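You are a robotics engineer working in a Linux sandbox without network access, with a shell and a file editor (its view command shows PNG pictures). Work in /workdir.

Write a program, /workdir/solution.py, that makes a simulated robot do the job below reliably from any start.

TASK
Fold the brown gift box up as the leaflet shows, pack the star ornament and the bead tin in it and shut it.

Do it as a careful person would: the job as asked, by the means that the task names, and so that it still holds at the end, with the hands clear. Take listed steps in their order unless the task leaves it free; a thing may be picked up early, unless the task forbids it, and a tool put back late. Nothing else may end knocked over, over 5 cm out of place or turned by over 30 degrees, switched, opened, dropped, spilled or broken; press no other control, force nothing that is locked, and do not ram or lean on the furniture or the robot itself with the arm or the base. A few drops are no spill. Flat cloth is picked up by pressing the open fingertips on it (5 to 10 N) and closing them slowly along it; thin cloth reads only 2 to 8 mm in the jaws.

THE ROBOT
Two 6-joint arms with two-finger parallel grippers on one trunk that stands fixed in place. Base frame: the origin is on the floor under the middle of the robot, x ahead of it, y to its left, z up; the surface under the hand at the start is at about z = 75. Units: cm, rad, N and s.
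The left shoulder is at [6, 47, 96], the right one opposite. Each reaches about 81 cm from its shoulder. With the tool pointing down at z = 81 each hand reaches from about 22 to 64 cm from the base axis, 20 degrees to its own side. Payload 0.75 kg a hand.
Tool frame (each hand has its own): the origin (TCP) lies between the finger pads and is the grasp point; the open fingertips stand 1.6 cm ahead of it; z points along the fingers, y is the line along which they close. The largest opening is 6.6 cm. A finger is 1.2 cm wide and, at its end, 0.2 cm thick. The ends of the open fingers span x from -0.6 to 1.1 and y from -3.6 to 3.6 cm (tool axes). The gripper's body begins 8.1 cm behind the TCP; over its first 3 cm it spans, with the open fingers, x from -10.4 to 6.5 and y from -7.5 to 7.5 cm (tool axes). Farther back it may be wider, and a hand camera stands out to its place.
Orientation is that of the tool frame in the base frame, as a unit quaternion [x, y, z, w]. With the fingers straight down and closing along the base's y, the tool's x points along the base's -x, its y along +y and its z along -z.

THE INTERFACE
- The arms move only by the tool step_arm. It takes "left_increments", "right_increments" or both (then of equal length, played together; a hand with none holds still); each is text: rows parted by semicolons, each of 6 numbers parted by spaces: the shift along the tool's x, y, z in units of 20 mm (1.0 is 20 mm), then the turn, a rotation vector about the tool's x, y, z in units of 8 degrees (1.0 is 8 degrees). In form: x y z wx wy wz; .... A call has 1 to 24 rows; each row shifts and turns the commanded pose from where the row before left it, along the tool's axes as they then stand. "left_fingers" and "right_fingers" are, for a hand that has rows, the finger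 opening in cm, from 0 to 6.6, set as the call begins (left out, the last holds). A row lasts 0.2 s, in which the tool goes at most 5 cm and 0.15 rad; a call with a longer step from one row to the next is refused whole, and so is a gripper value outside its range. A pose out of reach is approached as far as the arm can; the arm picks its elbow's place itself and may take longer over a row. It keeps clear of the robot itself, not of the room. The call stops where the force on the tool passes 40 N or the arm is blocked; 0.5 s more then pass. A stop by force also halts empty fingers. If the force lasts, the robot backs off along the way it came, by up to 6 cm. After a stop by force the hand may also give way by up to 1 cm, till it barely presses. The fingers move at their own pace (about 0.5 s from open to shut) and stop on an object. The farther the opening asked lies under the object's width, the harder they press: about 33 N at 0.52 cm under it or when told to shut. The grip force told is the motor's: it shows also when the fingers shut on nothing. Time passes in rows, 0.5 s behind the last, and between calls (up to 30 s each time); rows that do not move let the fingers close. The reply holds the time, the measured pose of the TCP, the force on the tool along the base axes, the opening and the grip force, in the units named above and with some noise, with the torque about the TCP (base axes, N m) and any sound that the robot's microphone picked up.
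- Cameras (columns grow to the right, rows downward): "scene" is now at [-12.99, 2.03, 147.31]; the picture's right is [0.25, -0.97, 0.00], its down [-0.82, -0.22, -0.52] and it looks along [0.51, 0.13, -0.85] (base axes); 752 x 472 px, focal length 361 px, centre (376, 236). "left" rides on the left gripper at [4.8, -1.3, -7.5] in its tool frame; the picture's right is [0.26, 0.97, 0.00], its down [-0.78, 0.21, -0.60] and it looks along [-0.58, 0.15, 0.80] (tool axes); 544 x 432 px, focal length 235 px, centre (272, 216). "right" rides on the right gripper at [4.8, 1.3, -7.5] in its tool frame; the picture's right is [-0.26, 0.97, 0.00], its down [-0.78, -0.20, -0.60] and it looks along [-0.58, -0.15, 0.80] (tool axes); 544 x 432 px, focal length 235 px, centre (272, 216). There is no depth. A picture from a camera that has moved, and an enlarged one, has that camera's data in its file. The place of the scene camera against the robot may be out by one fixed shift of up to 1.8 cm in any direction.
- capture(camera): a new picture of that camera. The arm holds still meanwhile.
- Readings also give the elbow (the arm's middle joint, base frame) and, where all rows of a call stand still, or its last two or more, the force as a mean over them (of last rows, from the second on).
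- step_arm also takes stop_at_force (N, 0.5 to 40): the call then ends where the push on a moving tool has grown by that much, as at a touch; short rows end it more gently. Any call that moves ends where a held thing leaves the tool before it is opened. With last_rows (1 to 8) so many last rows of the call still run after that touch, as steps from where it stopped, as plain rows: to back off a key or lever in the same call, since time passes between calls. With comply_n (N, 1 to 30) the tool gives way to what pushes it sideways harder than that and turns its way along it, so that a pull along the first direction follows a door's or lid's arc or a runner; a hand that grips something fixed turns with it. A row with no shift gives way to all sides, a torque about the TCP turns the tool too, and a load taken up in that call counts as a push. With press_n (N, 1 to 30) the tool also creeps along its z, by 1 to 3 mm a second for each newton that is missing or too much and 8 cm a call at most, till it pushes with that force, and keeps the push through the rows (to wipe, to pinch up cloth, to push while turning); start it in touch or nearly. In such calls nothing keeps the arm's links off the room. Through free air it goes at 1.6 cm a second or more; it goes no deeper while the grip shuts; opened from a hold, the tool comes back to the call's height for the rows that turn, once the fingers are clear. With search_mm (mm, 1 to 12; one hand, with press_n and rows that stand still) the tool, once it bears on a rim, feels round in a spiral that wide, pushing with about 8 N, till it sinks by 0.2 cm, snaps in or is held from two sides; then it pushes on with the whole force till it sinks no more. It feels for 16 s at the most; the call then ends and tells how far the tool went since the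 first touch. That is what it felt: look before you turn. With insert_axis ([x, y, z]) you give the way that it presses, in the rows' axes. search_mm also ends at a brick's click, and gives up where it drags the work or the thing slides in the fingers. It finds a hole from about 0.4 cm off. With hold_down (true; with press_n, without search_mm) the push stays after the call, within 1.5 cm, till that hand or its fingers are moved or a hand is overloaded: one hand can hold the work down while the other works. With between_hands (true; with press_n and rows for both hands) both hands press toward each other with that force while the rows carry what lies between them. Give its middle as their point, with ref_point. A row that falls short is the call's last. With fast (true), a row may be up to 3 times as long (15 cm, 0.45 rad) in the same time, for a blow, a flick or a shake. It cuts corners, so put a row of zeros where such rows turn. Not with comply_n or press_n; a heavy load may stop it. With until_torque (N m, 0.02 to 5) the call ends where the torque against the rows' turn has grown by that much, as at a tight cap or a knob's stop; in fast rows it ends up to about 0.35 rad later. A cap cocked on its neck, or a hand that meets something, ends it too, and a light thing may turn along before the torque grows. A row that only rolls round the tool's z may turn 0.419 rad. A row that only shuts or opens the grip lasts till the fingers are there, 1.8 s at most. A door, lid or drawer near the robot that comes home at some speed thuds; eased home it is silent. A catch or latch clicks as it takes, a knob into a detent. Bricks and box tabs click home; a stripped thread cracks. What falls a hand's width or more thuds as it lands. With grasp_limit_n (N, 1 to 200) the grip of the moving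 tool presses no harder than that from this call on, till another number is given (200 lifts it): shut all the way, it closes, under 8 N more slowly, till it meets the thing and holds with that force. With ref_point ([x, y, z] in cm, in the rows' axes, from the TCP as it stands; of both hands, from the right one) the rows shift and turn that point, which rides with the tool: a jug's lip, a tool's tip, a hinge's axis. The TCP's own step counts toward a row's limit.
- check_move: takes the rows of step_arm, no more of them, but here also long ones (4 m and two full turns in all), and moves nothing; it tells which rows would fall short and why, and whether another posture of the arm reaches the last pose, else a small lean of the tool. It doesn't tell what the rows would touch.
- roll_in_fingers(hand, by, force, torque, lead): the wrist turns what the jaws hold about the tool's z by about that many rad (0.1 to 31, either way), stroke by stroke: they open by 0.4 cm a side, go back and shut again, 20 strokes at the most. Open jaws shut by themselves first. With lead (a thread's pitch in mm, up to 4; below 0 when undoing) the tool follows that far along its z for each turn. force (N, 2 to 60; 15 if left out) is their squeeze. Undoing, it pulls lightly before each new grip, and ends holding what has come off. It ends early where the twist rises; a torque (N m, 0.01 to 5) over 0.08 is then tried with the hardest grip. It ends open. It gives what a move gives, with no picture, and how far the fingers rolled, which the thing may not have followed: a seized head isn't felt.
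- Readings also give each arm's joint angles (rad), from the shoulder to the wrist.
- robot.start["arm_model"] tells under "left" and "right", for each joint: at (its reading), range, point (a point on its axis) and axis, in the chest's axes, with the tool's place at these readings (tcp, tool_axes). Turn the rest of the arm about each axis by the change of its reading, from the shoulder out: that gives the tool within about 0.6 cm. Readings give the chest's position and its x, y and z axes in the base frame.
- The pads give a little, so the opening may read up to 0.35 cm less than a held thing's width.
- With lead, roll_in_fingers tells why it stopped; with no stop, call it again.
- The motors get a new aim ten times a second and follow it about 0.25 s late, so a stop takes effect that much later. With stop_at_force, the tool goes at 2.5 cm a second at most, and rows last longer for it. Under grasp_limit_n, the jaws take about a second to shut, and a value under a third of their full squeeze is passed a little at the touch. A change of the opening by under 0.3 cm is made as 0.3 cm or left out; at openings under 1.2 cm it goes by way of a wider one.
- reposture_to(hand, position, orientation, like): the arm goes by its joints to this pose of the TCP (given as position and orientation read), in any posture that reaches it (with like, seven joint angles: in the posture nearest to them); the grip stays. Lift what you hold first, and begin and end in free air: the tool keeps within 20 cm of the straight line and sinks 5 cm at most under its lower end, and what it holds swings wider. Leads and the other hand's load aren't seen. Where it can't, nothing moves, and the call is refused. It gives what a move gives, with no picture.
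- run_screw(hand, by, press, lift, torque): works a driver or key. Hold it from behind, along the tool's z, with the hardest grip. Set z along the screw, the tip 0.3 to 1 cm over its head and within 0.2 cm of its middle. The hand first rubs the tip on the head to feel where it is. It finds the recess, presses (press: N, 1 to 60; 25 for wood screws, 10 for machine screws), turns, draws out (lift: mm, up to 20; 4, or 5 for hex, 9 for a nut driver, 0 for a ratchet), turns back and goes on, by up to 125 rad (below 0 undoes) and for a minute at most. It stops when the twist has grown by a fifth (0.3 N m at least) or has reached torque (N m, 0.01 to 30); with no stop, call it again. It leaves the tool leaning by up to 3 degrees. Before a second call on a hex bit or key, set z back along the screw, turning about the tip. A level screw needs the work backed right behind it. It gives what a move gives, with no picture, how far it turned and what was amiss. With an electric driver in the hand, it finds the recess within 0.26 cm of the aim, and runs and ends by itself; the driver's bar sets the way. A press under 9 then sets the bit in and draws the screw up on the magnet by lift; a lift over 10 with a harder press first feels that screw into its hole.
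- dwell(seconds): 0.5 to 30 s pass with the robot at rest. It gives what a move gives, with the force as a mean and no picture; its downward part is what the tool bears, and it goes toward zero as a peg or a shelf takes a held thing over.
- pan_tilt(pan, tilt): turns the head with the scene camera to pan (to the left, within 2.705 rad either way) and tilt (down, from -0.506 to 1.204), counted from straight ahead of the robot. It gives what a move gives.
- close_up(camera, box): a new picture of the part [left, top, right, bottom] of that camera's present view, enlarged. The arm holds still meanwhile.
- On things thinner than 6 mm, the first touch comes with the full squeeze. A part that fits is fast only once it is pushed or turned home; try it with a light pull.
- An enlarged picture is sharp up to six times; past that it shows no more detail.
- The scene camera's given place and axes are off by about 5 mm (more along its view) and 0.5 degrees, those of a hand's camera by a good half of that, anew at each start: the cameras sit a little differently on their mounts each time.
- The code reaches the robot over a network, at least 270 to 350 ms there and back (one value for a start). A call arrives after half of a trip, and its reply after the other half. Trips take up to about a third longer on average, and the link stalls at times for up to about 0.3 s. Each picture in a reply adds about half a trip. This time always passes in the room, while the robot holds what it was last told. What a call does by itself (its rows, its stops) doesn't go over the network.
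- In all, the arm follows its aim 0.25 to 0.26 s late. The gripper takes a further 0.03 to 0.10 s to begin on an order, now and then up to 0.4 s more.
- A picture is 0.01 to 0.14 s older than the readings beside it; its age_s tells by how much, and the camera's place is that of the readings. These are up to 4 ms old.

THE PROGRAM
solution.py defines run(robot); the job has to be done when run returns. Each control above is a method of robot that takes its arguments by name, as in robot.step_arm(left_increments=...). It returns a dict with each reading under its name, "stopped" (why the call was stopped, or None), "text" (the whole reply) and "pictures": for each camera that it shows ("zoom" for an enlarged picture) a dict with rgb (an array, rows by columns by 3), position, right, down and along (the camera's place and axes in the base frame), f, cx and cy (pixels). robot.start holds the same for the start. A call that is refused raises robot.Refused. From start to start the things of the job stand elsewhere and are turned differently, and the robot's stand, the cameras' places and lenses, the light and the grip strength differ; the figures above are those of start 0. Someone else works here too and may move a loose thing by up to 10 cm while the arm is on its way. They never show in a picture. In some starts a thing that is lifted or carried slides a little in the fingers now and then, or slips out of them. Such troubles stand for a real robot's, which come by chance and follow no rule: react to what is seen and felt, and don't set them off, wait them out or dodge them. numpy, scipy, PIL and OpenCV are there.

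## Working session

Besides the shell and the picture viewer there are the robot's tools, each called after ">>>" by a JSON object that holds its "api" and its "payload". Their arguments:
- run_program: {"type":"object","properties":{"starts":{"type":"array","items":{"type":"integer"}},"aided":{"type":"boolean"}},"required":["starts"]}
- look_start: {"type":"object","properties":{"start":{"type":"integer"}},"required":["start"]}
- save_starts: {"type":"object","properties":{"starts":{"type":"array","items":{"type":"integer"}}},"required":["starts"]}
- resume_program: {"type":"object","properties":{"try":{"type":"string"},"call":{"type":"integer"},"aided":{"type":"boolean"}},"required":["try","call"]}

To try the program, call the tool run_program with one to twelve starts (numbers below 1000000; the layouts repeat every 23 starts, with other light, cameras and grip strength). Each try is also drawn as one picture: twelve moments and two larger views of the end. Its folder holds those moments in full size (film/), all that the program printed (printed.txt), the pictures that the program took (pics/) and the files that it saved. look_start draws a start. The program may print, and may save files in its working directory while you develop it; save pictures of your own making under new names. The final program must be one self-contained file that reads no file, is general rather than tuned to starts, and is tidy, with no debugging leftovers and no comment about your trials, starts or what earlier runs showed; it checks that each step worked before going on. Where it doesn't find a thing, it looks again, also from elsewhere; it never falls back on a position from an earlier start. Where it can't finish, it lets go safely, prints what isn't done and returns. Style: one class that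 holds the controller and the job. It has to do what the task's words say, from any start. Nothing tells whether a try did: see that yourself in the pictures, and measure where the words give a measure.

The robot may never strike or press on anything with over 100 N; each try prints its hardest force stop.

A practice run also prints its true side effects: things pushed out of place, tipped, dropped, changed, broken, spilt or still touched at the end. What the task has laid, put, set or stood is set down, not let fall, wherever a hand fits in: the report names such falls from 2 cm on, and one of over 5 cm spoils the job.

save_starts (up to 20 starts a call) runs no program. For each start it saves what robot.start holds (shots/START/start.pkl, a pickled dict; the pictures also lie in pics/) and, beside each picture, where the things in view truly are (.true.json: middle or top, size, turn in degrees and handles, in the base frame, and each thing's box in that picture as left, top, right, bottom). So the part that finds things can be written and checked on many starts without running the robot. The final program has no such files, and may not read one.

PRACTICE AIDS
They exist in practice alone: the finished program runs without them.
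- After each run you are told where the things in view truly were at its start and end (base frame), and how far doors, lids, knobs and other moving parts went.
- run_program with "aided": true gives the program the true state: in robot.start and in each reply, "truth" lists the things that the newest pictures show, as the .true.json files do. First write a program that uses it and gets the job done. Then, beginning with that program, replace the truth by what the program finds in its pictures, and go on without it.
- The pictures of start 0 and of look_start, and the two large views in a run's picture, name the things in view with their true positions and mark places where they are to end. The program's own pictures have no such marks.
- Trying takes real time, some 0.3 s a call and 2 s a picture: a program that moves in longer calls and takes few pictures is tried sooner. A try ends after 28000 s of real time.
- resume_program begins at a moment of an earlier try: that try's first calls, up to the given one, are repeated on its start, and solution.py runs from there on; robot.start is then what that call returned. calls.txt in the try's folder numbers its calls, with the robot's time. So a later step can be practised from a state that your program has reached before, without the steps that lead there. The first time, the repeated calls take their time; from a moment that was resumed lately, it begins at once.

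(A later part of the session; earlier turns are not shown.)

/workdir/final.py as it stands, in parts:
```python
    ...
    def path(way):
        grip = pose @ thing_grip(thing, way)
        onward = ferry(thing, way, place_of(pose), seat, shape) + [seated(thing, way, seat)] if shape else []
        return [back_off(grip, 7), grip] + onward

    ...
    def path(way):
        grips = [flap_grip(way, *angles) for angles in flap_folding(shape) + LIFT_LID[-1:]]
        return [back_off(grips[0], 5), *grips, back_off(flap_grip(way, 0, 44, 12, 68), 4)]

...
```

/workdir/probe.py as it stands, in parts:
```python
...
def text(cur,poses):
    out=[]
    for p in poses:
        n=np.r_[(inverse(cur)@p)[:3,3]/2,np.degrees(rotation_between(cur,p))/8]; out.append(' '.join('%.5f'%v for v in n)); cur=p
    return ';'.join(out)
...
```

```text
truly, at the start (base frame, cm): brown gift box middle [44.9, -12.9, 75.1], turned -170.0 degrees; star ornament middle [35.8, 12.6, 76.4], turned -78.0 degrees; brown gift box inside top [44.9, -13.1, 75.3], turned -170.0 degrees; bead tin middle [45.1, 12.9, 76.4], turned -88.0 degrees; brown gift box back wall middle [46.7, -23.5, 75.1], turned to -0.0 degrees (shut 90.0, open 0.0); brown gift box right back ear middle [36.6, -25.1, 75.1], turned to 0.0 degrees (shut 90.0, open 0.0); brown gift box lid middle [48.4, -33.5, 75.1], turned to 0.0 degrees (shut 90.0, open 0.0); brown gift box right lid wing middle [39.4, -35.4, 75.1], turned to 0.0 degrees (shut 90.0, open 0.0); brown gift box right side middle [34.8, -14.6, 75.1], turned to -0.0 degrees (shut 90.0, open 0.0); ornament board middle [40.6, 12.8, 75.3], turned -88.0 degrees; brown gift box left back ear middle [56.7, -21.8, 75.1], turned to 0.0 degrees (shut 90.0, open 0.0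); brown gift box left lid wing middle [57.5, -32.4, 75.1], turned to 0.0 degrees (shut 90.0, open 0.0); brown gift box inner wall middle [42.2, 3.3, 75.1], turned to 0.0 degrees (shut 90.0, open 0.0); brown gift box left side middle [55.0, -11.2, 75.1], turned to -0.0 degrees (shut 90.0, open 0.0); brown gift box wall top middle [42.7, 0.5, 75.1], turned to -0.0 degrees (shut 90.0, open 0.0); brown gift box right front ear middle [33.1, -4.0, 75.1], turned to -0.0 degrees (shut 90.0, open 0.0)
truly, at the end (base frame, cm): brown gift box middle [40.5, -3.9, 75.1], turned -177.0 degrees; brown gift box inside top [40.5, -4.1, 75.3], turned -177.0 degrees; paint dabber middle [39.0, -49.5, 78.9], turned 90.0 degrees; folded yellow t-shirt middle [40.0, 31.5, 78.1], turned -89.0 degrees; folded red t-shirt middle [41.0, 31.9, 76.0], turned -91.0 degrees; orange beaker middle [49.0, -51.0, 77.3], turned 90.0 degrees; brown gift box right back ear middle [36.2, -12.0, 77.7], turned to 89.4 degrees (shut 90.0, open 0.0); brown gift box back wall middle [41.0, -12.2, 77.7], turned to 87.6 degrees (shut 90.0, open 0.0); ornament board middle [40.6, 12.8, 75.3], turned -88.0 degrees
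truly, parts that move: brown gift box back wall turns from 90 (shut) to 0 (open) degrees: -0 at the start, -3.2 to 90.5 on the way, 87.6 at the end; brown gift box right back ear turns from 90 (shut) to 0 (open) degrees: 0 at the start, -6.7 to 147.8 on the way, 89.4 at the end; brown gift box lid turns from 90 (shut) to 0 (open) degrees: 0 at the start, -0.6 to 93.6 on the way, 93.5 at the end; brown gift box right lid wing turns from 90 (shut) to 0 (open) degrees: 0 at the start, 0 to 151.6 on the way, 88.9 at the end; brown gift box right side turns from 90 (shut) to 0 (open) degrees: -0 at the start, -0 to 139.2 on the way, 89.6 at the end; brown gift box left back ear turns from 90 (shut) to 0 (open) degrees: 0 at the start, -5.1 to 147.3 on the way, 89.5 at the end; brown gift box left lid wing turns from 90 (shut) to 0 (open) degrees: 0 at the start, -0.2 to 151.6 on the way, 88.9 at the end; brown gift box inner wall turns from 90 (shut) to 0 (open) degrees: 0 at the start, 0 to 132.9 on the way, 86.6 at the end
The box is folded, packed and shut.

start 279: the program ran to its end; ended at 1612 s after 749 calls; force stops 0; side effects: none; picture: runs/110_start279/film.png
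truly, at the start (base frame, cm): brown gift box middle [41.7, -22.1, 75.1], turned -147.0 degrees; star ornament middle [38.1, 6.4, 76.4], turned -69.0 degrees; brown gift box inside top [41.8, -22.3, 75.3], turned -147.0 degrees; bead tin middle [47.2, 8.3, 76.4], turned -79.0 degrees; ornament board middle [42.8, 7.4, 75.3], turned -79.0 degrees; brown gift box inner wall middle [32.7, -8.3, 75.1], turned to 0.0 degrees (shut 90.0, open 0.0); brown gift box wall top middle [34.3, -10.7, 75.1], turned to -0.0 degrees (shut 90.0, open 0.0); brown gift box left front ear middle [44.4, -7.5, 75.1], turned to -0.0 degrees (shut 90.0, open 0.0); brown gift box right side middle [33.2, -27.7, 75.1], turned to -0.0 degrees (shut 90.0, open 0.0); brown gift box front wall middle [35.9, -13.1, 75.1], turned to -0.0 degrees (shut 90.0, open 0.0); folded yellow t-shirt middle [40.0, 26.5, 78.1], turned -89.0 degrees; brown gift box right back ear middle [39.1, -36.6, 75.1], turned to 0.0 degrees (shut 90.0, open 0.0); brown gift box right front ear middle [27.3, -18.7, 75.1], turned to -0.0 degrees (shut 90.0, open 0.0); brown gift box back wall middle [47.6, -31.1, 75.1], turned to -0.0 degrees (shut 90.0, open 0.0); folded red t-shirt middle [41.0, 26.9, 76.0], turned -91.0 degrees; brown gift box left side middle [50.3, -16.5, 75.1], turned to -0.0 degrees (shut 90.0, open 0.0)
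truly, at the end (base frame, cm): brown gift box middle [36.8, -8.1, 75.1], turned -173.0 degrees; brown gift box inside top [36.8, -8.3, 75.3], turned -173.0 degrees; paint dabber middle [39.0, -54.5, 78.9], turned 90.0 degrees; folded yellow t-shirt middle [40.0, 26.5, 78.1], turned -89.0 degrees; folded red t-shirt middle [41.0, 26.9, 76.0], turned -91.0 degrees; brown gift box right back ear middle [33.1, -16.5, 77.7], turned to 89.5 degrees (shut 90.0, open 0.0); orange beaker middle [49.0, -56.0, 77.3], turned 90.0 degrees; brown gift box back wall middle [37.9, -16.3, 77.7], turned to 87.5 degrees (shut 90.0, open 0.0); brown gift box right lid wing middle [29.7, -9.4, 78.3], turned to 90.3 degrees (shut 90.0, open 0.0); brown gift box right side middle [29.2, -9.1, 77.7], turned to 89.8 degrees (shut 90.0, open 0.0); brown gift box lid middle [36.9, -8.8, 80.2], turned to 92.6 degrees (shut 90.0, open 0.0)
truly, parts that move: brown gift box inner wall turns from 90 (shut) to 0 (open) degrees: 0 at the start, 0 to 138.3 on the way, 89.3 at the end; brown gift box wall top turns from 90 (shut) to 0 (open) degrees: -0 at the start, -0.1 to 91.8 on the way, 89.9 at the end; brown gift box left front ear turns from 90 (shut) to 0 (open) degrees: -0 at the start, -2.5 to 144.3 on the way, 89.6 at the end; brown gift box right side turns from 90 (shut) to 0 (open) degrees: -0 at the start, -0 to 133.7 on the way, 89.8 at the end; brown gift box front wall turns from 90 (shut) to 0 (open) degrees: -0 at the start, -1.8 to 90.6 on the way, 89.4 at the end; brown gift box right back ear turns from 90 (shut) to 0 (open) degrees: 0 at the start, -0.1 to 148.9 on the way, 89.5 at the end; brown gift box right front ear turns from 90 (shut) to 0 (open) degrees: -0 at the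 start, -0.1 to 146.5 on the way, 89.6 at the end; brown gift box back wall turns from 90 (shut) to 0 (open) degrees: -0 at the start, -1.4 to 90.5 on the way, 87.5 at the end
The box is folded, packed and shut.

start 280: the program ran to its end; ended at 1453 s after 665 calls; force stops 0; side effects: none; picture: runs/110_start280/film.png
truly, at the start (base frame, cm): brown gift box middle [43.4, -6.1, 75.1], turned 166.0 degrees; star ornament middle [37.6, 19.4, 76.4], turned -81.0 degrees; brown gift box inside top [43.4, -6.3, 75.3], turned 166.0 degrees; bead tin middle [46.8, 19.3, 76.4], turned -91.0 degrees; brown gift box right back ear middle [30.9, -14.0, 75.1], turned to 0.0 degrees (shut 90.0, open 0.0); brown gift box right side middle [33.5, -3.7, 75.1], turned to -0.0 degrees (shut 90.0, open 0.0); brown gift box back wall middle [40.8, -16.5, 75.1], turned to -0.0 degrees (shut 90.0, open 0.0); brown gift box right lid wing middle [29.4, -24.5, 75.1], turned to 0.0 degrees (shut 90.0, open 0.0); ornament board middle [42.3, 19.3, 75.3], turned -91.0 degrees; folded yellow t-shirt middle [40.0, 36.5, 78.1], turned -89.0 degrees; brown gift box lid middle [38.4, -26.4, 75.1], turned to 0.0 degrees (shut 90.0, open 0.0); brown gift box right front ear middle [36.1, 6.8, 75.1], turned to -0.0 degrees (shut 90.0, open 0.0); brown gift box left back ear middle [50.7, -19.0, 75.1], turned to 0.0 degrees (shut 90.0, open 0.0); brown gift box front wall middle [46.0, 4.3, 75.1], turned to -0.0 degrees (shut 90.0, open 0.0); brown gift box left side middle [53.3, -8.6, 75.1], turned to -0.0 degrees (shut 90.0, open 0.0); folded red t-shirt middle [41.0, 36.9, 76.0], turned -91.0 degrees
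truly, at the end (base frame, cm): brown gift box middle [37.5, -2.5, 75.1], turned -179.0 degrees; brown gift box inside top [37.5, -2.6, 75.3], turned -179.0 degrees; paint dabber middle [39.0, -44.5, 78.9], turned 90.0 degrees; folded yellow t-shirt middle [40.0, 36.5, 78.1], turned -89.0 degrees; folded red t-shirt middle [41.0, 36.9, 76.0], turned -91.0 degrees; orange beaker middle [49.0, -46.0, 77.3], turned 90.0 degrees; ornament board middle [42.3, 19.4, 75.3], turned -91.0 degrees; brown gift box back wall middle [37.6, -10.7, 77.7], turned to 87.5 degrees (shut 90.0, open 0.0)
truly, parts that move: brown gift box right back ear turns from 90 (shut) to 0 (open) degrees: 0 at the start, -3.7 to 146.7 on the way, 89.4 at the end; brown gift box right side turns from 90 (shut) to 0 (open) degrees: -0 at the start, -0 to 137.2 on the way, 89.4 at the end; brown gift box back wall turns from 90 (shut) to 0 (open) degrees: -0 at the start, -1.4 to 90.5 on the way, 87.5 at the end; brown gift box right lid wing turns from 90 (shut) to 0 (open) degrees: 0 at the start, 0 to 153.4 on the way, 89.9 at the end; brown gift box lid turns from 90 (shut) to 0 (open) degrees: 0 at the start, -0.7 to 92.7 on the way, 92.7 at the end; brown gift box right front ear turns from 90 (shut) to 0 (open) degrees: -0 at the start, -3.5 to 146.9 on the way, 89.6 at the end; brown gift box left back ear turns from 90 (shut) to 0 (open) degrees: 0 at the start, -0.3 to 147.6 on the way, 89.4 at the end; brown gift box front wall turns from 90 (shut) to 0 (open) degrees: -0 at the start, -1.9 to 90.6 on the way, 89.4 at the end
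The box is folded, packed and shut.

start 281: the program ran to its end; ended at 1494 s after 672 calls; force stops 0; side effects: none; picture: runs/110_start281/film.png
truly, at the start (base frame, cm): brown gift box middle [45.4, -0.1, 75.1], turned 172.0 degrees; star ornament middle [35.3, 29.1, 76.4], turned -75.0 degrees; brown gift box inside top [45.4, -0.2, 75.3], turned 172.0 degrees; bead tin middle [44.5, 30.0, 76.4], turned -85.0 degrees; brown gift box right side middle [35.3, 1.4, 75.1], turned to -0.0 degrees (shut 90.0, open 0.0); brown gift box right back ear middle [33.7, -9.1, 75.1], turned to 0.0 degrees (shut 90.0, open 0.0); brown gift box right front ear middle [36.9, 12.1, 75.1], turned to -0.0 degrees (shut 90.0, open 0.0); brown gift box back wall middle [43.8, -10.7, 75.1], turned to -0.0 degrees (shut 90.0, open 0.0); brown gift box front wall middle [47.0, 10.6, 75.1], turned to -0.0 degrees (shut 90.0, open 0.0); folded yellow t-shirt middle [40.0, 46.5, 78.1], turned -89.0 degrees; brown gift box wall top middle [47.4, 13.4, 75.1], turned to -0.0 degrees (shut 90.0, open 0.0); folded red t-shirt middle [41.0, 47.0, 76.0], turned -91.0 degrees; brown gift box right lid wing middle [33.2, -19.7, 75.1], turned to 0.0 degrees (shut 90.0, open 0.0); ornament board middle [40.0, 29.6, 75.3], turned -85.0 degrees; brown gift box inner wall middle [47.8, 16.2, 75.1], turned to 0.0 degrees (shut 90.0, open 0.0); brown gift box left side middle [55.5, -1.5, 75.1], turned to -0.0 degrees (shut 90.0, open 0.0)
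truly, at the end (base frame, cm): brown gift box middle [39.3, 7.0, 75.1], turned -172.0 degrees; brown gift box inside top [39.3, 6.9, 75.3], turned -172.0 degrees; folded yellow t-shirt middle [40.0, 46.5, 78.1], turned -89.0 degrees; paint dabber middle [39.0, -34.5, 78.9], turned 90.0 degrees; folded red t-shirt middle [41.0, 47.0, 76.0], turned -91.0 degrees; ornament board middle [40.0, 29.6, 75.3], turned -85.0 degrees; orange beaker middle [49.0, -36.0, 77.3], turned 90.0 degrees; brown gift box wall top middle [38.2, 14.8, 80.3], turned to 90.3 degrees (shut 90.0, open 0.0); brown gift box front wall middle [38.1, 15.1, 77.7], turned to 89.4 degrees (shut 90.0, open 0.0); brown gift box inner wall middle [38.2, 14.4, 77.7], turned to 88.9 degrees (shut 90.0, open 0.0); brown gift box lid flap middle [38.3, 14.0, 78.1], turned to 87.1 degrees (shut 90.0, open 0.0)
truly, parts that move: brown gift box right side turns from 90 (shut) to 0 (open) degrees: -0 at the start, -0 to 137.6 on the way, 90.1 at the end; brown gift box right back ear turns from 90 (shut) to 0 (open) degrees: 0 at the start, -4.2 to 147.6 on the way, 89.5 at the end; brown gift box right front ear turns from 90 (shut) to 0 (open) degrees: -0 at the start, -4.1 to 147.6 on the way, 89.6 at the end; brown gift box back wall turns from 90 (shut) to 0 (open) degrees: -0 at the start, -1.8 to 90.5 on the way, 87.5 at the end; brown gift box front wall turns from 90 (shut) to 0 (open) degrees: -0 at the start, -2.8 to 90.6 on the way, 89.4 at the end; brown gift box wall top turns from 90 (shut) to 0 (open) degrees: -0 at the start, -0.1 to 93.9 on the way, 90.3 at the end; brown gift box right lid wing turns from 90 (shut) to 0 (open) degrees: 0 at the start, 0 to 154 on the way, 90.2 at the end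; brown gift box inner wall turns from 90 (shut) to 0 (open) degrees: 0 at the start, 0 to 130.8 on the way, 88.9 at the end
The box is folded, packed and shut.

start 282: the program ran to its end; ended at 1477 s after 678 calls; force stops 0; side effects: none; picture: runs/110_start282/film.png
truly, at the start (base frame, cm): brown gift box middle [48.7, -2.9, 75.1], turned -167.0 degrees; star ornament middle [44.7, 24.5, 76.4], turned -78.0 degrees; brown gift box inside top [48.7, -3.1, 75.3], turned -167.0 degrees; bead tin middle [54.0, 24.9, 76.4], turned -88.0 degrees; folded yellow t-shirt middle [45.0, 41.5, 78.1], turned -89.0 degrees; brown gift box right side middle [38.7, -5.2, 75.1], turned to -0.0 degrees (shut 90.0, open 0.0); brown gift box right back ear middle [41.2, -15.6, 75.1], turned to 0.0 degrees (shut 90.0, open 0.0); ornament board middle [49.5, 24.8, 75.3], turned -88.0 degrees; folded red t-shirt middle [46.0, 42.0, 76.0], turned -91.0 degrees; brown gift box right front ear middle [36.3, 5.3, 75.1], turned to -0.0 degrees (shut 90.0, open 0.0); brown gift box inner wall middle [44.9, 13.1, 75.1], turned to 0.0 degrees (shut 90.0, open 0.0); brown gift box back wall middle [51.1, -13.3, 75.1], turned to -0.0 degrees (shut 90.0, open 0.0); brown gift box right lid wing middle [44.6, -25.7, 75.1], turned to 0.0 degrees (shut 90.0, open 0.0); brown gift box wall top middle [45.6, 10.4, 75.1], turned to -0.0 degrees (shut 90.0, open 0.0); brown gift box front wall middle [46.2, 7.6, 75.1], turned to -0.0 degrees (shut 90.0, open 0.0); brown gift box lid middle [53.4, -23.3, 75.1], turned to 0.0 degrees (shut 90.0, open 0.0)
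truly, at the end (base frame, cm): brown gift box middle [40.4, 6.3, 75.1], turned 180.0 degrees; brown gift box inside top [40.4, 6.1, 75.3], turned 180.0 degrees; paint dabber middle [44.0, -39.5, 78.9], turned 90.0 degrees; folded yellow t-shirt middle [45.0, 41.5, 78.1], turned -89.0 degrees; folded red t-shirt middle [46.0, 42.0, 76.0], turned -91.0 degrees; orange beaker middle [54.0, -41.0, 77.3], turned 90.0 degrees; brown gift box wall top middle [40.4, 14.1, 80.2], turned to 92.4 degrees (shut 90.0, open 0.0); brown gift box front wall middle [40.4, 14.5, 77.7], turned to 89.4 degrees (shut 90.0, open 0.0); ornament board middle [49.5, 24.8, 75.3], turned -88.0 degrees; brown gift box inner wall middle [40.4, 13.7, 77.7], turned to 86.8 degrees (shut 90.0, open 0.0); brown gift box lid flap middle [40.4, 13.3, 77.9], turned to 86.4 degrees (shut 90.0, open 0.0)
truly, parts that move: brown gift box right side turns from 90 (shut) to 0 (open) degrees: -0 at the start, -0 to 137.6 on the way, 89.7 at the end; brown gift box right back ear turns from 90 (shut) to 0 (open) degrees: 0 at the start, -4.3 to 148.1 on the way, 89.4 at the end; brown gift box right front ear turns from 90 (shut) to 0 (open) degrees: -0 at the start, -4.1 to 147.1 on the way, 89.6 at the end; brown gift box inner wall turns from 90 (shut) to 0 (open) degrees: 0 at the start, 0 to 138.9 on the way, 86.8 at the end; brown gift box back wall turns from 90 (shut) to 0 (open) degrees: -0 at the start, -1.4 to 90.5 on the way, 87.6 at the end; brown gift box right lid wing turns from 90 (shut) to 0 (open) degrees: 0 at the start, 0 to 153.5 on the way, 89.7 at the end; brown gift box wall top turns from 90 (shut) to 0 (open) degrees: -0 at the start, -0 to 93.5 on the way, 92.4 at the end; brown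 gift box front wall turns from 90 (shut) to 0 (open) degrees: -0 at the start, -3.8 to 90.7 on the way, 89.4 at the end
The box is folded, packed and shut.

start 283: the program ran to its end; ended at 1621 s after 718 calls; force stops 0; side effects: none; picture: runs/110_start283/film.png
truly, at the start (base frame, cm): brown gift box middle [46.9, 4.2, 75.1], turned 146.0 degrees; star ornament middle [32.1, 28.1, 76.4], turned -81.0 degrees; brown gift box inside top [46.8, 4.1, 75.3], turned 146.0 degrees; bead tin middle [41.4, 28.0, 76.4], turned -91.0 degrees; brown gift box right back ear middle [32.4, 1.1, 75.1], turned to 0.0 degrees (shut 90.0, open 0.0); brown gift box back wall middle [40.9, -4.7, 75.1], turned to -0.0 degrees (shut 90.0, open 0.0); folded yellow t-shirt middle [40.0, 46.5, 78.1], turned -89.0 degrees; brown gift box right side middle [38.4, 10.0, 75.1], turned to -0.0 degrees (shut 90.0, open 0.0); brown gift box right lid wing middle [27.4, -8.2, 75.1], turned to 0.0 degrees (shut 90.0, open 0.0); brown gift box lid middle [35.1, -13.1, 75.1], turned to 0.0 degrees (shut 90.0, open 0.0); folded red t-shirt middle [41.0, 47.0, 76.0], turned -91.0 degrees; ornament board middle [36.9, 28.1, 75.3], turned -91.0 degrees; brown gift box left back ear middle [49.3, -10.3, 75.1], turned to 0.0 degrees (shut 90.0, open 0.0); brown gift box left lid wing middle [42.5, -18.5, 75.1], turned to 0.0 degrees (shut 90.0, open 0.0); brown gift box left side middle [55.3, -1.5, 75.1], turned to -0.0 degrees (shut 90.0, open 0.0); brown gift box right front ear middle [44.5, 18.9, 75.1], turned to -0.0 degrees (shut 90.0, open 0.0)
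truly, at the end (base frame, cm): brown gift box middle [38.7, 8.2, 75.1], turned -173.0 degrees; brown gift box inside top [38.8, 8.0, 75.3], turned -173.0 degrees; folded yellow t-shirt middle [40.0, 46.5, 78.1], turned -89.0 degrees; paint dabber middle [39.0, -34.5, 78.9], turned 90.0 degrees; folded red t-shirt middle [41.0, 47.0, 76.0], turned -91.0 degrees; ornament board middle [36.8, 28.1, 75.3], turned -91.0 degrees; orange beaker middle [49.0, -36.0, 77.3], turned 90.0 degrees; brown gift box wall top middle [37.8, 15.9, 80.2], turned to 91.8 degrees (shut 90.0, open 0.0); brown gift box front wall middle [37.7, 16.3, 77.7], turned to 89.4 degrees (shut 90.0, open 0.0); brown gift box inner wall middle [37.8, 15.6, 77.7], turned to 87.4 degrees (shut 90.0, open 0.0); brown gift box lid flap middle [37.9, 15.1, 78.1], turned to 87.0 degrees (shut 90.0, open 0.0); brown gift box right side middle [31.2, 7.2, 77.7], turned to 90.1 degrees (shut 90.0, open 0.0); brown gift box right lid wing middle [31.7, 6.9, 78.2], turned to 90.4 degrees (shut 90.0, open 0.0); brown gift box lid middle [38.8, 7.4, 80.2], turned to 92.7 degrees (shut 90.0, open 0.0)
truly, parts that move: brown gift box right back ear turns from 90 (shut) to 0 (open) degrees: 0 at the start, -3.8 to 146.9 on the way, 89.5 at the end; brown gift box back wall turns from 90 (shut) to 0 (open) degrees: -0 at the start, -1.4 to 90.5 on the way, 87.5 at the end; brown gift box right side turns from 90 (shut) to 0 (open) degrees: -0 at the start, -0 to 137.3 on the way, 90.1 at the end; brown gift box right lid wing turns from 90 (shut) to 0 (open) degrees: 0 at the start, 0 to 154.2 on the way, 90.4 at the end; brown gift box lid turns from 90 (shut) to 0 (open) degrees: 0 at the start, -0.8 to 92.7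 on the way, 92.7 at the end; brown gift box left back ear turns from 90 (shut) to 0 (open) degrees: 0 at the start, -0.6 to 147.1 on the way, 89.4 at the end; brown gift box left lid wing turns from 90 (shut) to 0 (open) degrees: 0 at the start, 0 to 153.7 on the way, 90.1 at the end; brown gift box left side turns from 90 (shut) to 0 (open) degrees: -0 at the start, -0 to 131.4 on the way, 89.5 at the end
The box is folded, packed and shut.

start 284: the program ran to its end; ended at 1418 s after 633 calls; force stops 0; side effects: none; picture: runs/110_start284/film.png
truly, at the start (base frame, cm): brown gift box middle [48.7, -3.2, 75.1], turned 179.0 degrees; star ornament middle [36.1, 23.2, 76.4], turned -79.0 degrees; brown gift box inside top [48.7, -3.3, 75.3], turned 179.0 degrees; bead tin middle [45.3, 23.5, 76.4], turned -89.0 degrees; folded yellow t-shirt middle [40.0, 41.5, 78.1], turned -89.0 degrees; folded red t-shirt middle [41.0, 42.0, 76.0], turned -91.0 degrees; brown gift box right side middle [38.5, -2.9, 75.1], turned to -0.0 degrees (shut 90.0, open 0.0); brown gift box right back ear middle [38.3, -13.6, 75.1], turned to 0.0 degrees (shut 90.0, open 0.0); ornament board middle [40.8, 23.4, 75.3], turned -89.0 degrees; brown gift box right front ear middle [38.7, 7.8, 75.1], turned to -0.0 degrees (shut 90.0, open 0.0); blue t-shirt middle [65.6, 45.0, 77.8], its own corners (two of the hem, then the upper outer ends) [[63.8, 38.7, 75.2], [72.5, 41.6, 75.2], [75.2, 44.6, 75.1], [57.4, 40.6, 75.1]], the middle of its top edge [67.7, 55.0, 75.2], 20% lying open; brown gift box back wall middle [48.4, -13.9, 75.1], turned to -0.0 degrees (shut 90.0, open 0.0); brown gift box right lid wing middle [39.1, -24.2, 75.1], turned to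 0.0 degrees (shut 90.0, open 0.0); brown gift box front wall middle [48.9, 7.6, 75.1], turned to -0.0 degrees (shut 90.0, open 0.0); brown gift box inner wall middle [49.0, 13.3, 75.1], turned to 0.0 degrees (shut 90.0, open 0.0); brown gift box wall top middle [49.0, 10.5, 75.1], turned to -0.0 degrees (shut 90.0, open 0.0)
truly, at the end (base frame, cm): brown gift box middle [38.1, 3.3, 75.1], turned -164.0 degrees; brown gift box inside top [38.1, 3.2, 75.3], turned -164.0 degrees; paint dabber middle [39.0, -39.5, 78.9], turned 90.0 degrees; folded yellow t-shirt middle [40.0, 41.5, 78.1], turned -89.0 degrees; folded red t-shirt middle [41.0, 42.0, 76.0], turned -91.0 degrees; orange beaker middle [49.0, -41.0, 77.3], turned 90.0 degrees; ornament board middle [40.8, 23.4, 75.3], turned -89.0 degrees; brown gift box wall top middle [35.9, 10.9, 80.2], turned to 91.1 degrees (shut 90.0, open 0.0); brown gift box front wall middle [35.8, 11.2, 77.7], turned to 89.4 degrees (shut 90.0, open 0.0); brown gift box right front ear middle [31.3, 9.6, 77.7], turned to 89.6 degrees (shut 90.0, open 0.0); brown gift box inner wall middle [36.0, 10.5, 77.7], turned to 88.1 degrees (shut 90.0, open 0.0); brown gift box lid flap middle [36.1, 10.1, 78.1], turned to 86.9 degrees (shut 90.0, open 0.0)
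truly, parts that move: brown gift box right side turns from 90 (shut) to 0 (open) degrees: -0 at the start, -0 to 133.6 on the way, 89.8 at the end; brown gift box right back ear turns from 90 (shut) to 0 (open) degrees: 0 at the start, -0.6 to 147.1 on the way, 89.4 at the end; brown gift box right front ear turns from 90 (shut) to 0 (open) degrees: -0 at the start, -0.2 to 147.8 on the way, 89.6 at the end; brown gift box back wall turns from 90 (shut) to 0 (open) degrees: -0 at the start, -1.7 to 90.5 on the way, 87.5 at the end; brown gift box right lid wing turns from 90 (shut) to 0 (open) degrees: 0 at the start, 0 to 152.5 on the way, 89.4 at the end; brown gift box front wall turns from 90 (shut) to 0 (open) degrees: -0 at the start, -2.2 to 90.7 on the way, 89.4 at the end; brown gift box inner wall turns from 90 (shut) to 0 (open) degrees: 0 at the start, 0 to 138.4 on the way, 88.1 at the end; brown gift box wall top turns from 90 (shut) to 0 (open) degrees: -0 at the start, -0.1 to 94.6 on the way, 91.1 at the end
The box is folded, packed and shut.

start 285: the program ran to its end; ended at 1579 s after 703 calls; force stops 0; side effects: none; picture: runs/110_start285/film.png
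truly, at the start (base frame, cm): brown gift box middle [42.7, -0.6, 75.1], turned 159.0 degrees; star ornament middle [37.4, 25.1, 76.4], turned -83.0 degrees; brown gift box inside top [42.7, -0.7, 75.3], turned 159.0 degrees; bead tin middle [46.7, 24.7, 76.4], turned -93.0 degrees; brown gift box right back ear middle [29.4, -6.8, 75.1], turned to 0.0 degrees (shut 90.0, open 0.0); brown gift box back wall middle [38.8, -10.6, 75.1], turned to -0.0 degrees (shut 90.0, open 0.0); brown gift box right side middle [33.2, 3.2, 75.1], turned to -0.0 degrees (shut 90.0, open 0.0); folded yellow t-shirt middle [40.0, 41.5, 78.1], turned -89.0 degrees; ornament board middle [42.2, 24.9, 75.3], turned -93.0 degrees; brown gift box right lid wing middle [26.5, -17.0, 75.1], turned to 0.0 degrees (shut 90.0, open 0.0); folded red t-shirt middle [41.0, 41.9, 76.0], turned -91.0 degrees; brown gift box lid middle [35.1, -20.1, 75.1], turned to 0.0 degrees (shut 90.0, open 0.0); brown gift box left back ear middle [48.3, -14.2, 75.1], turned to 0.0 degrees (shut 90.0, open 0.0); brown gift box left side middle [52.3, -4.3, 75.1], turned to -0.0 degrees (shut 90.0, open 0.0); brown gift box right front ear middle [37.2, 13.2, 75.1], turned to -0.0 degrees (shut 90.0, open 0.0); brown gift box front wall middle [46.7, 9.4, 75.1], turned to -0.0 degrees (shut 90.0, open 0.0)
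truly, at the end (base frame, cm): brown gift box middle [37.1, 2.6, 75.1], turned -172.0 degrees; brown gift box inside top [37.1, 2.4, 75.3], turned -172.0 degrees; folded yellow t-shirt middle [40.0, 41.5, 78.1], turned -89.0 degrees; paint dabber middle [39.0, -39.5, 78.9], turned 90.0 degrees; folded red t-shirt middle [41.0, 41.9, 76.0], turned -91.0 degrees; orange beaker middle [49.0, -41.0, 77.3], turned 90.0 degrees; ornament board middle [42.2, 24.9, 75.3], turned -93.0 degrees; brown gift box wall top middle [36.0, 10.4, 80.2], turned to 92.3 degrees (shut 90.0, open 0.0); brown gift box front wall middle [36.0, 10.7, 77.7], turned to 89.4 degrees (shut 90.0, open 0.0); brown gift box inner wall middle [36.1, 10.0, 77.7], turned to 86.9 degrees (shut 90.0, open 0.0); brown gift box lid flap middle [36.1, 9.5, 78.1], turned to 86.9 degrees (shut 90.0, open 0.0)
truly, parts that move: brown gift box right back ear turns from 90 (shut) to 0 (open) degrees: 0 at the start, -4.6 to 147.2 on the way, 89.5 at the end; brown gift box back wall turns from 90 (shut) to 0 (open) degrees: -0 at the start, -1.4 to 90.5 on the way, 87.5 at the end; brown gift box right side turns from 90 (shut) to 0 (open) degrees: -0 at the start, -0 to 137.8 on the way, 89.8 at the end; brown gift box right lid wing turns from 90 (shut) to 0 (open) degrees: 0 at the start, 0 to 152.1 on the way, 89.2 at the end; brown gift box lid turns from 90 (shut) to 0 (open) degrees: 0 at the start, -0.7 to 92.7 on the way, 92.7 at the end; brown gift box left back ear turns from 90 (shut) to 0 (open) degrees: 0 at the start, -5.2 to 147.4 on the way, 89.5 at the end; brown gift box left side turns from 90 (shut) to 0 (open) degrees: -0 at the start, -0 to 138.3 on the way, 89.8 at the end; brown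 gift box right front ear turns from 90 (shut) to 0 (open) degrees: -0 at the start, -4.4 to 147.5 on the way, 89.6 at the end
The box is folded, packed and shut.

start 311: the program ran to its end; ended at 1728 s after 814 calls; force stops 0; side effects: none; picture: runs/110_start311/film.png
truly, at the start (base frame, cm): brown gift box middle [42.5, 2.8, 75.1], turned 151.0 degrees; star ornament middle [40.2, 30.5, 76.4], turned -80.0 degrees; brown gift box inside top [42.4, 2.7, 75.3], turned 151.0 degrees; bead tin middle [49.5, 30.5, 76.4], turned -90.0 degrees; brown gift box back wall middle [37.3, -6.6, 75.1], turned to -0.0 degrees (shut 90.0, open 0.0); brown gift box right back ear middle [28.4, -1.6, 75.1], turned to 0.0 degrees (shut 90.0, open 0.0); brown gift box right side middle [33.5, 7.7, 75.1], turned to -0.0 degrees (shut 90.0, open 0.0); brown gift box lid middle [32.4, -15.5, 75.1], turned to 0.0 degrees (shut 90.0, open 0.0); brown gift box right lid wing middle [24.2, -11.4, 75.1], turned to 0.0 degrees (shut 90.0, open 0.0); brown gift box left back ear middle [46.3, -11.4, 75.1], turned to 0.0 degrees (shut 90.0, open 0.0); brown gift box left side middle [51.4, -2.0, 75.1], turned to -0.0 degrees (shut 90.0, open 0.0); brown gift box front wall middle [47.6, 12.3, 75.1], turned to -0.0 degrees (shut 90.0, open 0.0); brown gift box left lid wing middle [40.3, -20.2, 75.1], turned to 0.0 degrees (shut 90.0, open 0.0); brown gift box right front ear middle [38.6, 17.2, 75.1], turned to -0.0 degrees (shut 90.0, open 0.0); folded yellow t-shirt middle [40.0, 46.5, 78.1], turned -89.0 degrees; brown gift box wall top middle [49.0, 14.8, 75.1], turned to -0.0 degrees (shut 90.0, open 0.0)
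truly, at the end (base frame, cm): brown gift box middle [39.8, 7.5, 75.1], turned -174.0 degrees; brown gift box inside top [39.8, 7.3, 75.3], turned -174.0 degrees; folded yellow t-shirt middle [40.0, 46.5, 78.1], turned -89.0 degrees; paint dabber middle [39.0, -34.5, 78.9], turned 90.0 degrees; folded red t-shirt middle [41.0, 46.9, 76.0], turned -91.0 degrees; ornament board middle [45.0, 30.5, 75.3], turned -90.0 degrees; orange beaker middle [49.0, -36.0, 77.3], turned 90.0 degrees; brown gift box wall top middle [39.0, 15.3, 80.2], turned to 90.7 degrees (shut 90.0, open 0.0); brown gift box front wall middle [38.9, 15.6, 77.7], turned to 89.4 degrees (shut 90.0, open 0.0); brown gift box inner wall middle [39.0, 14.9, 77.7], turned to 88.5 degrees (shut 90.0, open 0.0); brown gift box lid flap middle [39.1, 14.4, 77.9], turned to 86.4 degrees (shut 90.0, open 0.0); brown gift box right side middle [32.2, 6.7, 77.7], turned to 90.1 degrees (shut 90.0, open 0.0); brown gift box right lid wing middle [32.7, 6.3, 78.2], turned to 90.0 degrees (shut 90.0, open 0.0)
truly, parts that move: brown gift box back wall turns from 90 (shut) to 0 (open) degrees: -0 at the start, -1.8 to 90.5 on the way, 87.6 at the end; brown gift box right back ear turns from 90 (shut) to 0 (open) degrees: 0 at the start, -4.5 to 146.4 on the way, 89.5 at the end; brown gift box right side turns from 90 (shut) to 0 (open) degrees: -0 at the start, -0 to 137.8 on the way, 90.1 at the end; brown gift box lid turns from 90 (shut) to 0 (open) degrees: 0 at the start, -0.8 to 93.3 on the way, 93.3 at the end; brown gift box right lid wing turns from 90 (shut) to 0 (open) degrees: 0 at the start, 0 to 153.6 on the way, 90 at the end; brown gift box left back ear turns from 90 (shut) to 0 (open)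 degrees: 0 at the start, -1.4 to 147.6 on the way, 89.4 at the end; brown gift box left side turns from 90 (shut) to 0 (open) degrees: -0 at the start, -0 to 132 on the way, 89.4 at the end; brown gift box front wall turns from 90 (shut) to 0 (open) degrees: -0 at the start, -1.8 to 90.6 on the way, 89.4 at the end
Trying to fold the front up and roll it in: a move fell short.
Trying to fold the front up and roll it in: the left jaws hold 4.8 cm.
The box is folded, packed and shut.
```

```bash
cd /workdir && python - <<'E'
from PIL import Image, ImageDraw
import glob,os,numpy as np
ims=[]
def num(f): return int(os.path.basename(f).split('_')[0])
for d in sorted(glob.glob('runs/110_start*')):
    z=sorted(glob.glob(d+'/pics/*zoom.png'),key=num)
    def red(f):
        a=np.asarray(Image.open(f).convert('RGB')).astype(int); return ((a[...,0]>2.2*a[...,1])&(a[...,0]>2.2*a[...,2])&(a[...,0]>90)).mean()
    packed=next(f for f in z[::-1][3:] if red(f)>.001)
    for f in (packed,z[-1]):
        im=Image.open(f).convert('RGB'); im.thumbnail((300,220)); ImageDraw.Draw(im).text((3,3),d[-3:]+' '+str(num(f)),fill=(255,255,0)); ims.append(im)
M=Image.new('RGB',(300*6,220*4))
for k,i in enumerate(ims): M.paste(i,((k%6)*300,(k//6)*220))
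M.save('/tmp/ends110.png')
E
```

```text
(no output)
```

View /tmp/ends110.png

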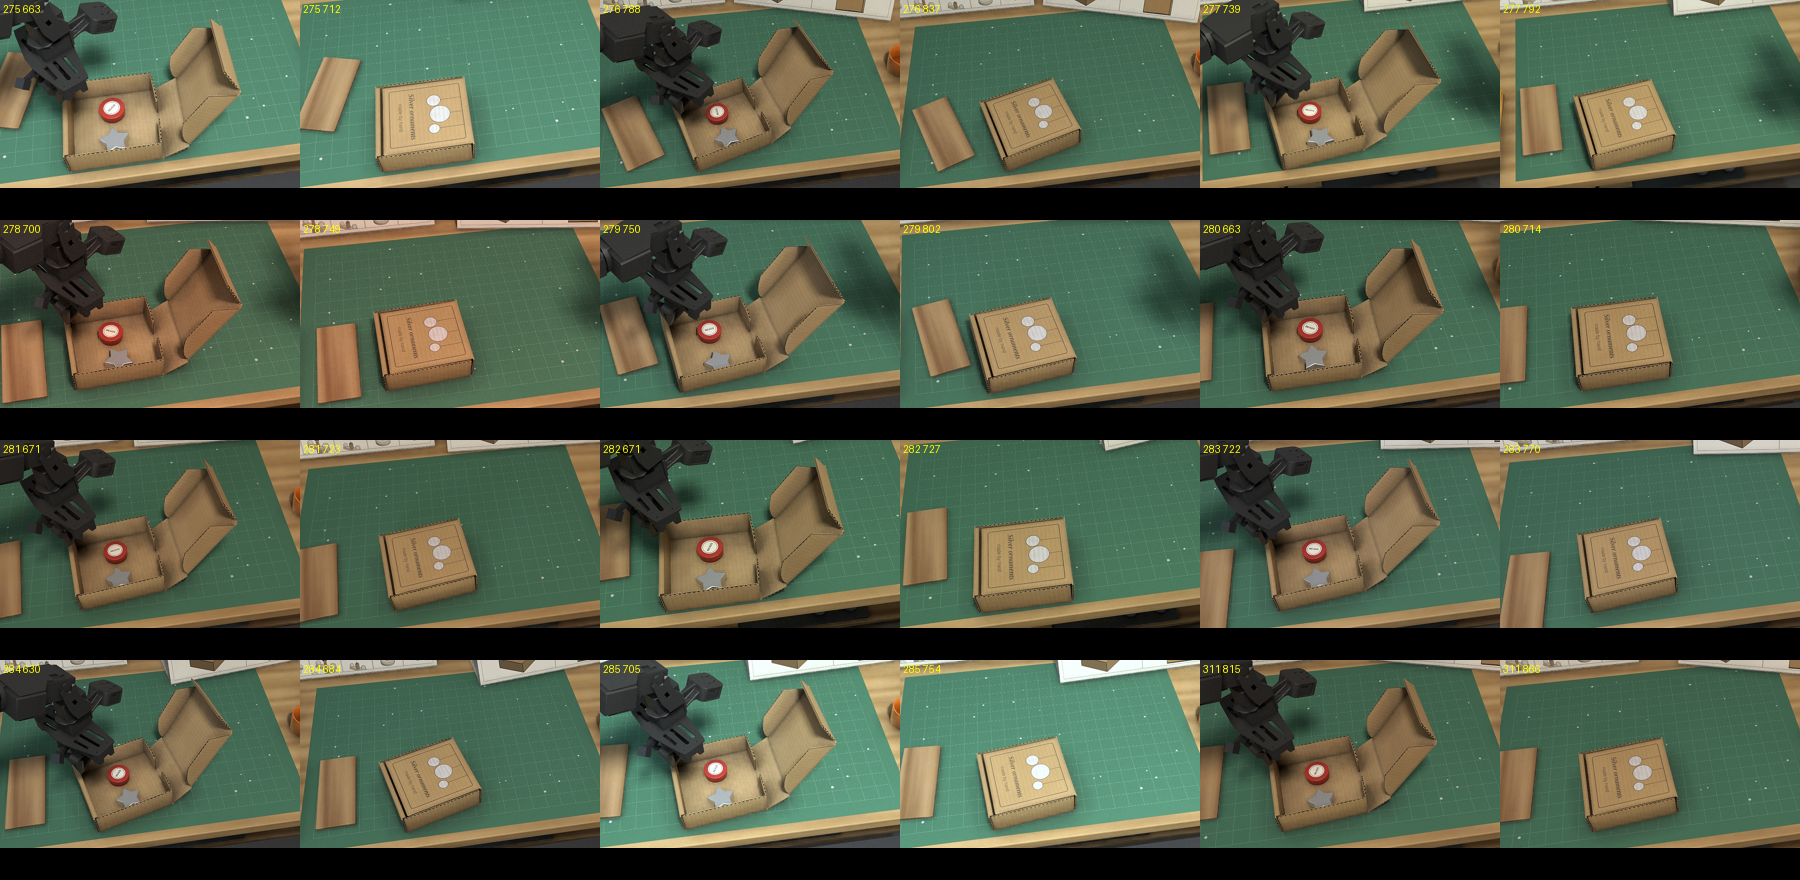

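>>> {"api": "run_program", "payload": {"starts": [286,287,312,290,291,292,293,294,295,296,297,335]}}

```text
start 286: the program ran to its end; ended at 1545 s after 681 calls; force stops 0; side effects: none; picture: runs/111_start286/film.png
truly, at the start (base frame, cm): brown gift box middle [46.0, -7.4, 75.1], turned -166.0 degrees; star ornament middle [45.4, 19.4, 76.4], turned -78.0 degrees; brown gift box inside top [46.1, -7.6, 75.3], turned -166.0 degrees; bead tin middle [54.7, 19.8, 76.4], turned -88.0 degrees; brown gift box right side middle [36.1, -9.9, 75.1], turned to -0.0 degrees (shut 90.0, open 0.0); brown gift box right back ear middle [38.7, -20.2, 75.1], turned to 0.0 degrees (shut 90.0, open 0.0); brown gift box right front ear middle [33.6, 0.6, 75.1], turned to -0.0 degrees (shut 90.0, open 0.0); folded yellow t-shirt middle [40.0, 36.5, 78.1], turned -89.0 degrees; brown gift box inner wall middle [42.1, 8.6, 75.1], turned to 0.0 degrees (shut 90.0, open 0.0); brown gift box back wall middle [48.6, -17.8, 75.1], turned to -0.0 degrees (shut 90.0, open 0.0); ornament board middle [50.2, 19.6, 75.3], turned -88.0 degrees; brown gift box front wall middle [43.5, 3.0, 75.1], turned to -0.0 degrees (shut 90.0, open 0.0); folded red t-shirt middle [41.0, 36.9, 76.0], turned -91.0 degrees; brown gift box wall top middle [42.8, 5.8, 75.1], turned to -0.0 degrees (shut 90.0, open 0.0); brown gift box right lid wing middle [42.3, -30.2, 75.1], turned to 0.0 degrees (shut 90.0, open 0.0); brown gift box left side middle [56.0, -5.0, 75.1], turned to -0.0 degrees (shut 90.0, open 0.0)
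truly, at the end (base frame, cm): brown gift box middle [41.0, -2.5, 75.1], turned 180.0 degrees; brown gift box inside top [41.0, -2.7, 75.3], turned 180.0 degrees; paint dabber middle [39.0, -44.5, 78.9], turned 90.0 degrees; folded yellow t-shirt middle [40.0, 36.5, 78.1], turned -89.0 degrees; folded red t-shirt middle [41.0, 36.9, 76.0], turned -91.0 degrees; orange beaker middle [49.0, -46.0, 77.3], turned 90.0 degrees; brown gift box right back ear middle [36.1, -10.4, 77.7], turned to 89.5 degrees (shut 90.0, open 0.0); brown gift box back wall middle [40.9, -10.8, 77.7], turned to 87.5 degrees (shut 90.0, open 0.0); ornament board middle [50.1, 19.5, 75.3], turned -88.0 degrees
truly, parts that move: brown gift box right side turns from 90 (shut) to 0 (open) degrees: -0 at the start, -0 to 138 on the way, 90 at the end; brown gift box right back ear turns from 90 (shut) to 0 (open) degrees: 0 at the start, -4.8 to 147.4 on the way, 89.5 at the end; brown gift box right front ear turns from 90 (shut) to 0 (open) degrees: -0 at the start, -4.6 to 147.2 on the way, 89.6 at the end; brown gift box inner wall turns from 90 (shut) to 0 (open) degrees: 0 at the start, 0 to 137.9 on the way, 88.6 at the end; brown gift box back wall turns from 90 (shut) to 0 (open) degrees: -0 at the start, -4.6 to 90.5 on the way, 87.5 at the end; brown gift box front wall turns from 90 (shut) to 0 (open) degrees: -0 at the start, -2.8 to 90.7 on the way, 89.4 at the end; brown gift box wall top turns from 90 (shut) to 0 (open) degrees: -0 at the start, -0 to 93.4 on the way, 90.6 at the end; brown gift box right lid wing turns from 90 (shut) to 0 (open) degrees: 0 at the start, 0 to 153.3 on the way, 89.9 at the end
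The box is folded, packed and shut.

start 287: the program ran to its end; ended at 1563 s after 712 calls; force stops 0; side effects: none; picture: runs/111_start287/film.png
truly, at the start (base frame, cm): brown gift box middle [44.2, -23.8, 75.1], turned -158.0 degrees; star ornament middle [44.8, 4.0, 76.4], turned -87.0 degrees; brown gift box inside top [44.2, -23.9, 75.3], turned -158.0 degrees; bead tin middle [54.0, 2.8, 76.4], turned -97.0 degrees; brown gift box right side middle [34.7, -27.6, 75.1], turned to -0.0 degrees (shut 90.0, open 0.0); brown gift box back wall middle [48.2, -33.7, 75.1], turned to -0.0 degrees (shut 90.0, open 0.0); brown gift box front wall middle [40.1, -13.8, 75.1], turned to -0.0 degrees (shut 90.0, open 0.0); brown gift box right back ear middle [38.8, -37.5, 75.1], turned to 0.0 degrees (shut 90.0, open 0.0); brown gift box right front ear middle [30.7, -17.7, 75.1], turned to -0.0 degrees (shut 90.0, open 0.0); brown gift box left side middle [53.6, -19.9, 75.1], turned to -0.0 degrees (shut 90.0, open 0.0); brown gift box wall top middle [39.0, -11.2, 75.1], turned to -0.0 degrees (shut 90.0, open 0.0); brown gift box inner wall middle [38.0, -8.5, 75.1], turned to 0.0 degrees (shut 90.0, open 0.0); brown gift box left back ear middle [57.7, -29.8, 75.1], turned to 0.0 degrees (shut 90.0, open 0.0); brown gift box left front ear middle [49.6, -10.0, 75.1], turned to -0.0 degrees (shut 90.0, open 0.0); brown gift box lid middle [52.1, -43.2, 75.1], turned to 0.0 degrees (shut 90.0, open 0.0); brown gift box right lid wing middle [43.7, -46.9, 75.1], turned to 0.0 degrees (shut 90.0, open 0.0)
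truly, at the end (base frame, cm): brown gift box middle [35.1, -10.0, 75.1], turned 172.0 degrees; brown gift box inside top [35.1, -10.1, 75.3], turned 172.0 degrees; paint dabber middle [39.0, -59.5, 78.9], turned 90.0 degrees; folded yellow t-shirt middle [40.0, 21.5, 78.1], turned -89.0 degrees; brown gift box right back ear middle [29.3, -17.1, 77.7], turned to 89.5 degrees (shut 90.0, open 0.0); brown gift box back wall middle [34.0, -18.2, 77.7], turned to 87.5 degrees (shut 90.0, open 0.0); folded red t-shirt middle [41.0, 21.9, 76.0], turned -91.0 degrees; brown gift box lid middle [35.0, -10.7, 80.2], turned to 92.8 degrees (shut 90.0, open 0.0); orange beaker middle [49.0, -61.0, 77.3], turned 90.0 degrees; brown gift box right lid wing middle [27.9, -9.3, 78.2], turned to 88.1 degrees (shut 90.0, open 0.0); brown gift box right side middle [27.6, -8.9, 77.7], turned to 90.1 degrees (shut 90.0, open 0.0); brown gift box left lid wing middle [42.3, -11.4, 78.2], turned to 88.2 degrees (shut 90.0, open 0.0); brown gift box left side middle [42.7, -11.1, 77.7], turned to 89.6 degrees (shut 90.0, open 0.0)
truly, parts that move: brown gift box right side turns from 90 (shut) to 0 (open) degrees: -0 at the start, -0 to 140.1 on the way, 90.1 at the end; brown gift box back wall turns from 90 (shut) to 0 (open) degrees: -0 at the start, -1.6 to 90.5 on the way, 87.5 at the end; brown gift box front wall turns from 90 (shut) to 0 (open) degrees: -0 at the start, -0.8 to 90.6 on the way, 89.4 at the end; brown gift box right back ear turns from 90 (shut) to 0 (open) degrees: 0 at the start, -8 to 148.7 on the way, 89.5 at the end; brown gift box right front ear turns from 90 (shut) to 0 (open) degrees: -0 at the start, -7.7 to 145.9 on the way, 89.6 at the end; brown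 gift box left side turns from 90 (shut) to 0 (open) degrees: -0 at the start, -0 to 134.5 on the way, 89.6 at the end; brown gift box wall top turns from 90 (shut) to 0 (open) degrees: -0 at the start, -0.1 to 93.4 on the way, 92.3 at the end; brown gift box inner wall turns from 90 (shut) to 0 (open) degrees: 0 at the start, 0 to 130.8 on the way, 86.9 at the end
The box is folded, packed and shut.

start 312: the program ran to its end; ended at 1840 s after 863 calls; force stops 0; side effects: none; picture: runs/111_start312/film.png
truly, at the start (base frame, cm): brown gift box middle [48.4, -24.7, 75.1], turned -134.0 degrees; star ornament middle [42.5, 7.2, 76.4], turned 115.0 degrees; brown gift box inside top [48.5, -24.8, 75.3], turned -134.0 degrees; bead tin middle [33.5, 4.7, 76.4], turned 105.0 degrees; ornament board middle [37.9, 5.9, 75.3], turned 105.0 degrees; brown gift box right front ear middle [33.5, -24.6, 75.1], turned to -0.0 degrees (shut 90.0, open 0.0); brown gift box front wall middle [40.6, -17.3, 75.1], turned to -0.0 degrees (shut 90.0, open 0.0); brown gift box wall top middle [38.5, -15.3, 75.1], turned to -0.0 degrees (shut 90.0, open 0.0); brown gift box inner wall middle [36.5, -13.3, 75.1], turned to 0.0 degrees (shut 90.0, open 0.0); brown gift box right side middle [41.3, -32.1, 75.1], turned to -0.0 degrees (shut 90.0, open 0.0); brown gift box left front ear middle [47.6, -9.9, 75.1], turned to -0.0 degrees (shut 90.0, open 0.0); folded yellow t-shirt middle [40.0, 26.5, 78.1], turned -89.0 degrees; folded red t-shirt middle [41.0, 27.0, 76.0], turned -91.0 degrees; brown gift box left side middle [55.4, -17.3, 75.1], turned to -0.0 degrees (shut 90.0, open 0.0); brown gift box right back ear middle [49.0, -39.4, 75.1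], turned to 0.0 degrees (shut 90.0, open 0.0); brown gift box back wall middle [56.1, -32.1, 75.1], turned to -0.0 degrees (shut 90.0, open 0.0)
truly, at the end (base frame, cm): brown gift box middle [35.5, -9.7, 75.1], turned -171.0 degrees; brown gift box inside top [35.5, -9.9, 75.3], turned -171.0 degrees; paint dabber middle [39.0, -54.5, 78.9], turned 90.0 degrees; folded yellow t-shirt middle [40.0, 26.5, 78.1], turned -89.0 degrees; folded red t-shirt middle [41.0, 27.0, 76.0], turned -91.0 degrees; brown gift box right back ear middle [31.9, -18.2, 77.7], turned to 89.4 degrees (shut 90.0, open 0.0); brown gift box back wall middle [36.7, -17.9, 77.7], turned to 87.5 degrees (shut 90.0, open 0.0); orange beaker middle [49.0, -56.0, 77.3], turned 90.0 degrees; brown gift box right lid wing middle [28.4, -11.2, 78.2], turned to 90.0 degrees (shut 90.0, open 0.0); brown gift box right side middle [27.9, -10.9, 77.7], turned to 89.3 degrees (shut 90.0, open 0.0); brown gift box lid middle [35.6, -10.4, 80.2], turned to 92.9 degrees (shut 90.0, open 0.0)
truly, parts that move: brown gift box right front ear turns from 90 (shut) to 0 (open) degrees: -0 at the start, -7 to 145.7 on the way, 89.6 at the end; brown gift box front wall turns from 90 (shut) to 0 (open) degrees: -0 at the start, -3.1 to 90.7 on the way, 89.4 at the end; brown gift box wall top turns from 90 (shut) to 0 (open) degrees: -0 at the start, -0.1 to 93.6 on the way, 90.6 at the end; brown gift box inner wall turns from 90 (shut) to 0 (open) degrees: 0 at the start, 0 to 132.9 on the way, 88.6 at the end; brown gift box right side turns from 90 (shut) to 0 (open) degrees: -0 at the start, -0 to 139.7 on the way, 89.3 at the end; brown gift box left front ear turns from 90 (shut) to 0 (open) degrees: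 -0 at the start, -3.6 to 147 on the way, 89.6 at the end; brown gift box left side turns from 90 (shut) to 0 (open) degrees: -0 at the start, -0 to 137.3 on the way, 89.3 at the end; brown gift box right back ear turns from 90 (shut) to 0 (open) degrees: 0 at the start, -7.2 to 147.6 on the way, 89.4 at the end
Trying to fold the right side up: the right jaws hold 0.6 cm.
Trying to fold the front up and roll it in: the left jaws hold 0.0 cm.
The box is folded, packed and shut.

start 290: the program ran to its end; ended at 1620 s after 734 calls; force stops 0; side effects: none; picture: runs/111_start290/film.png
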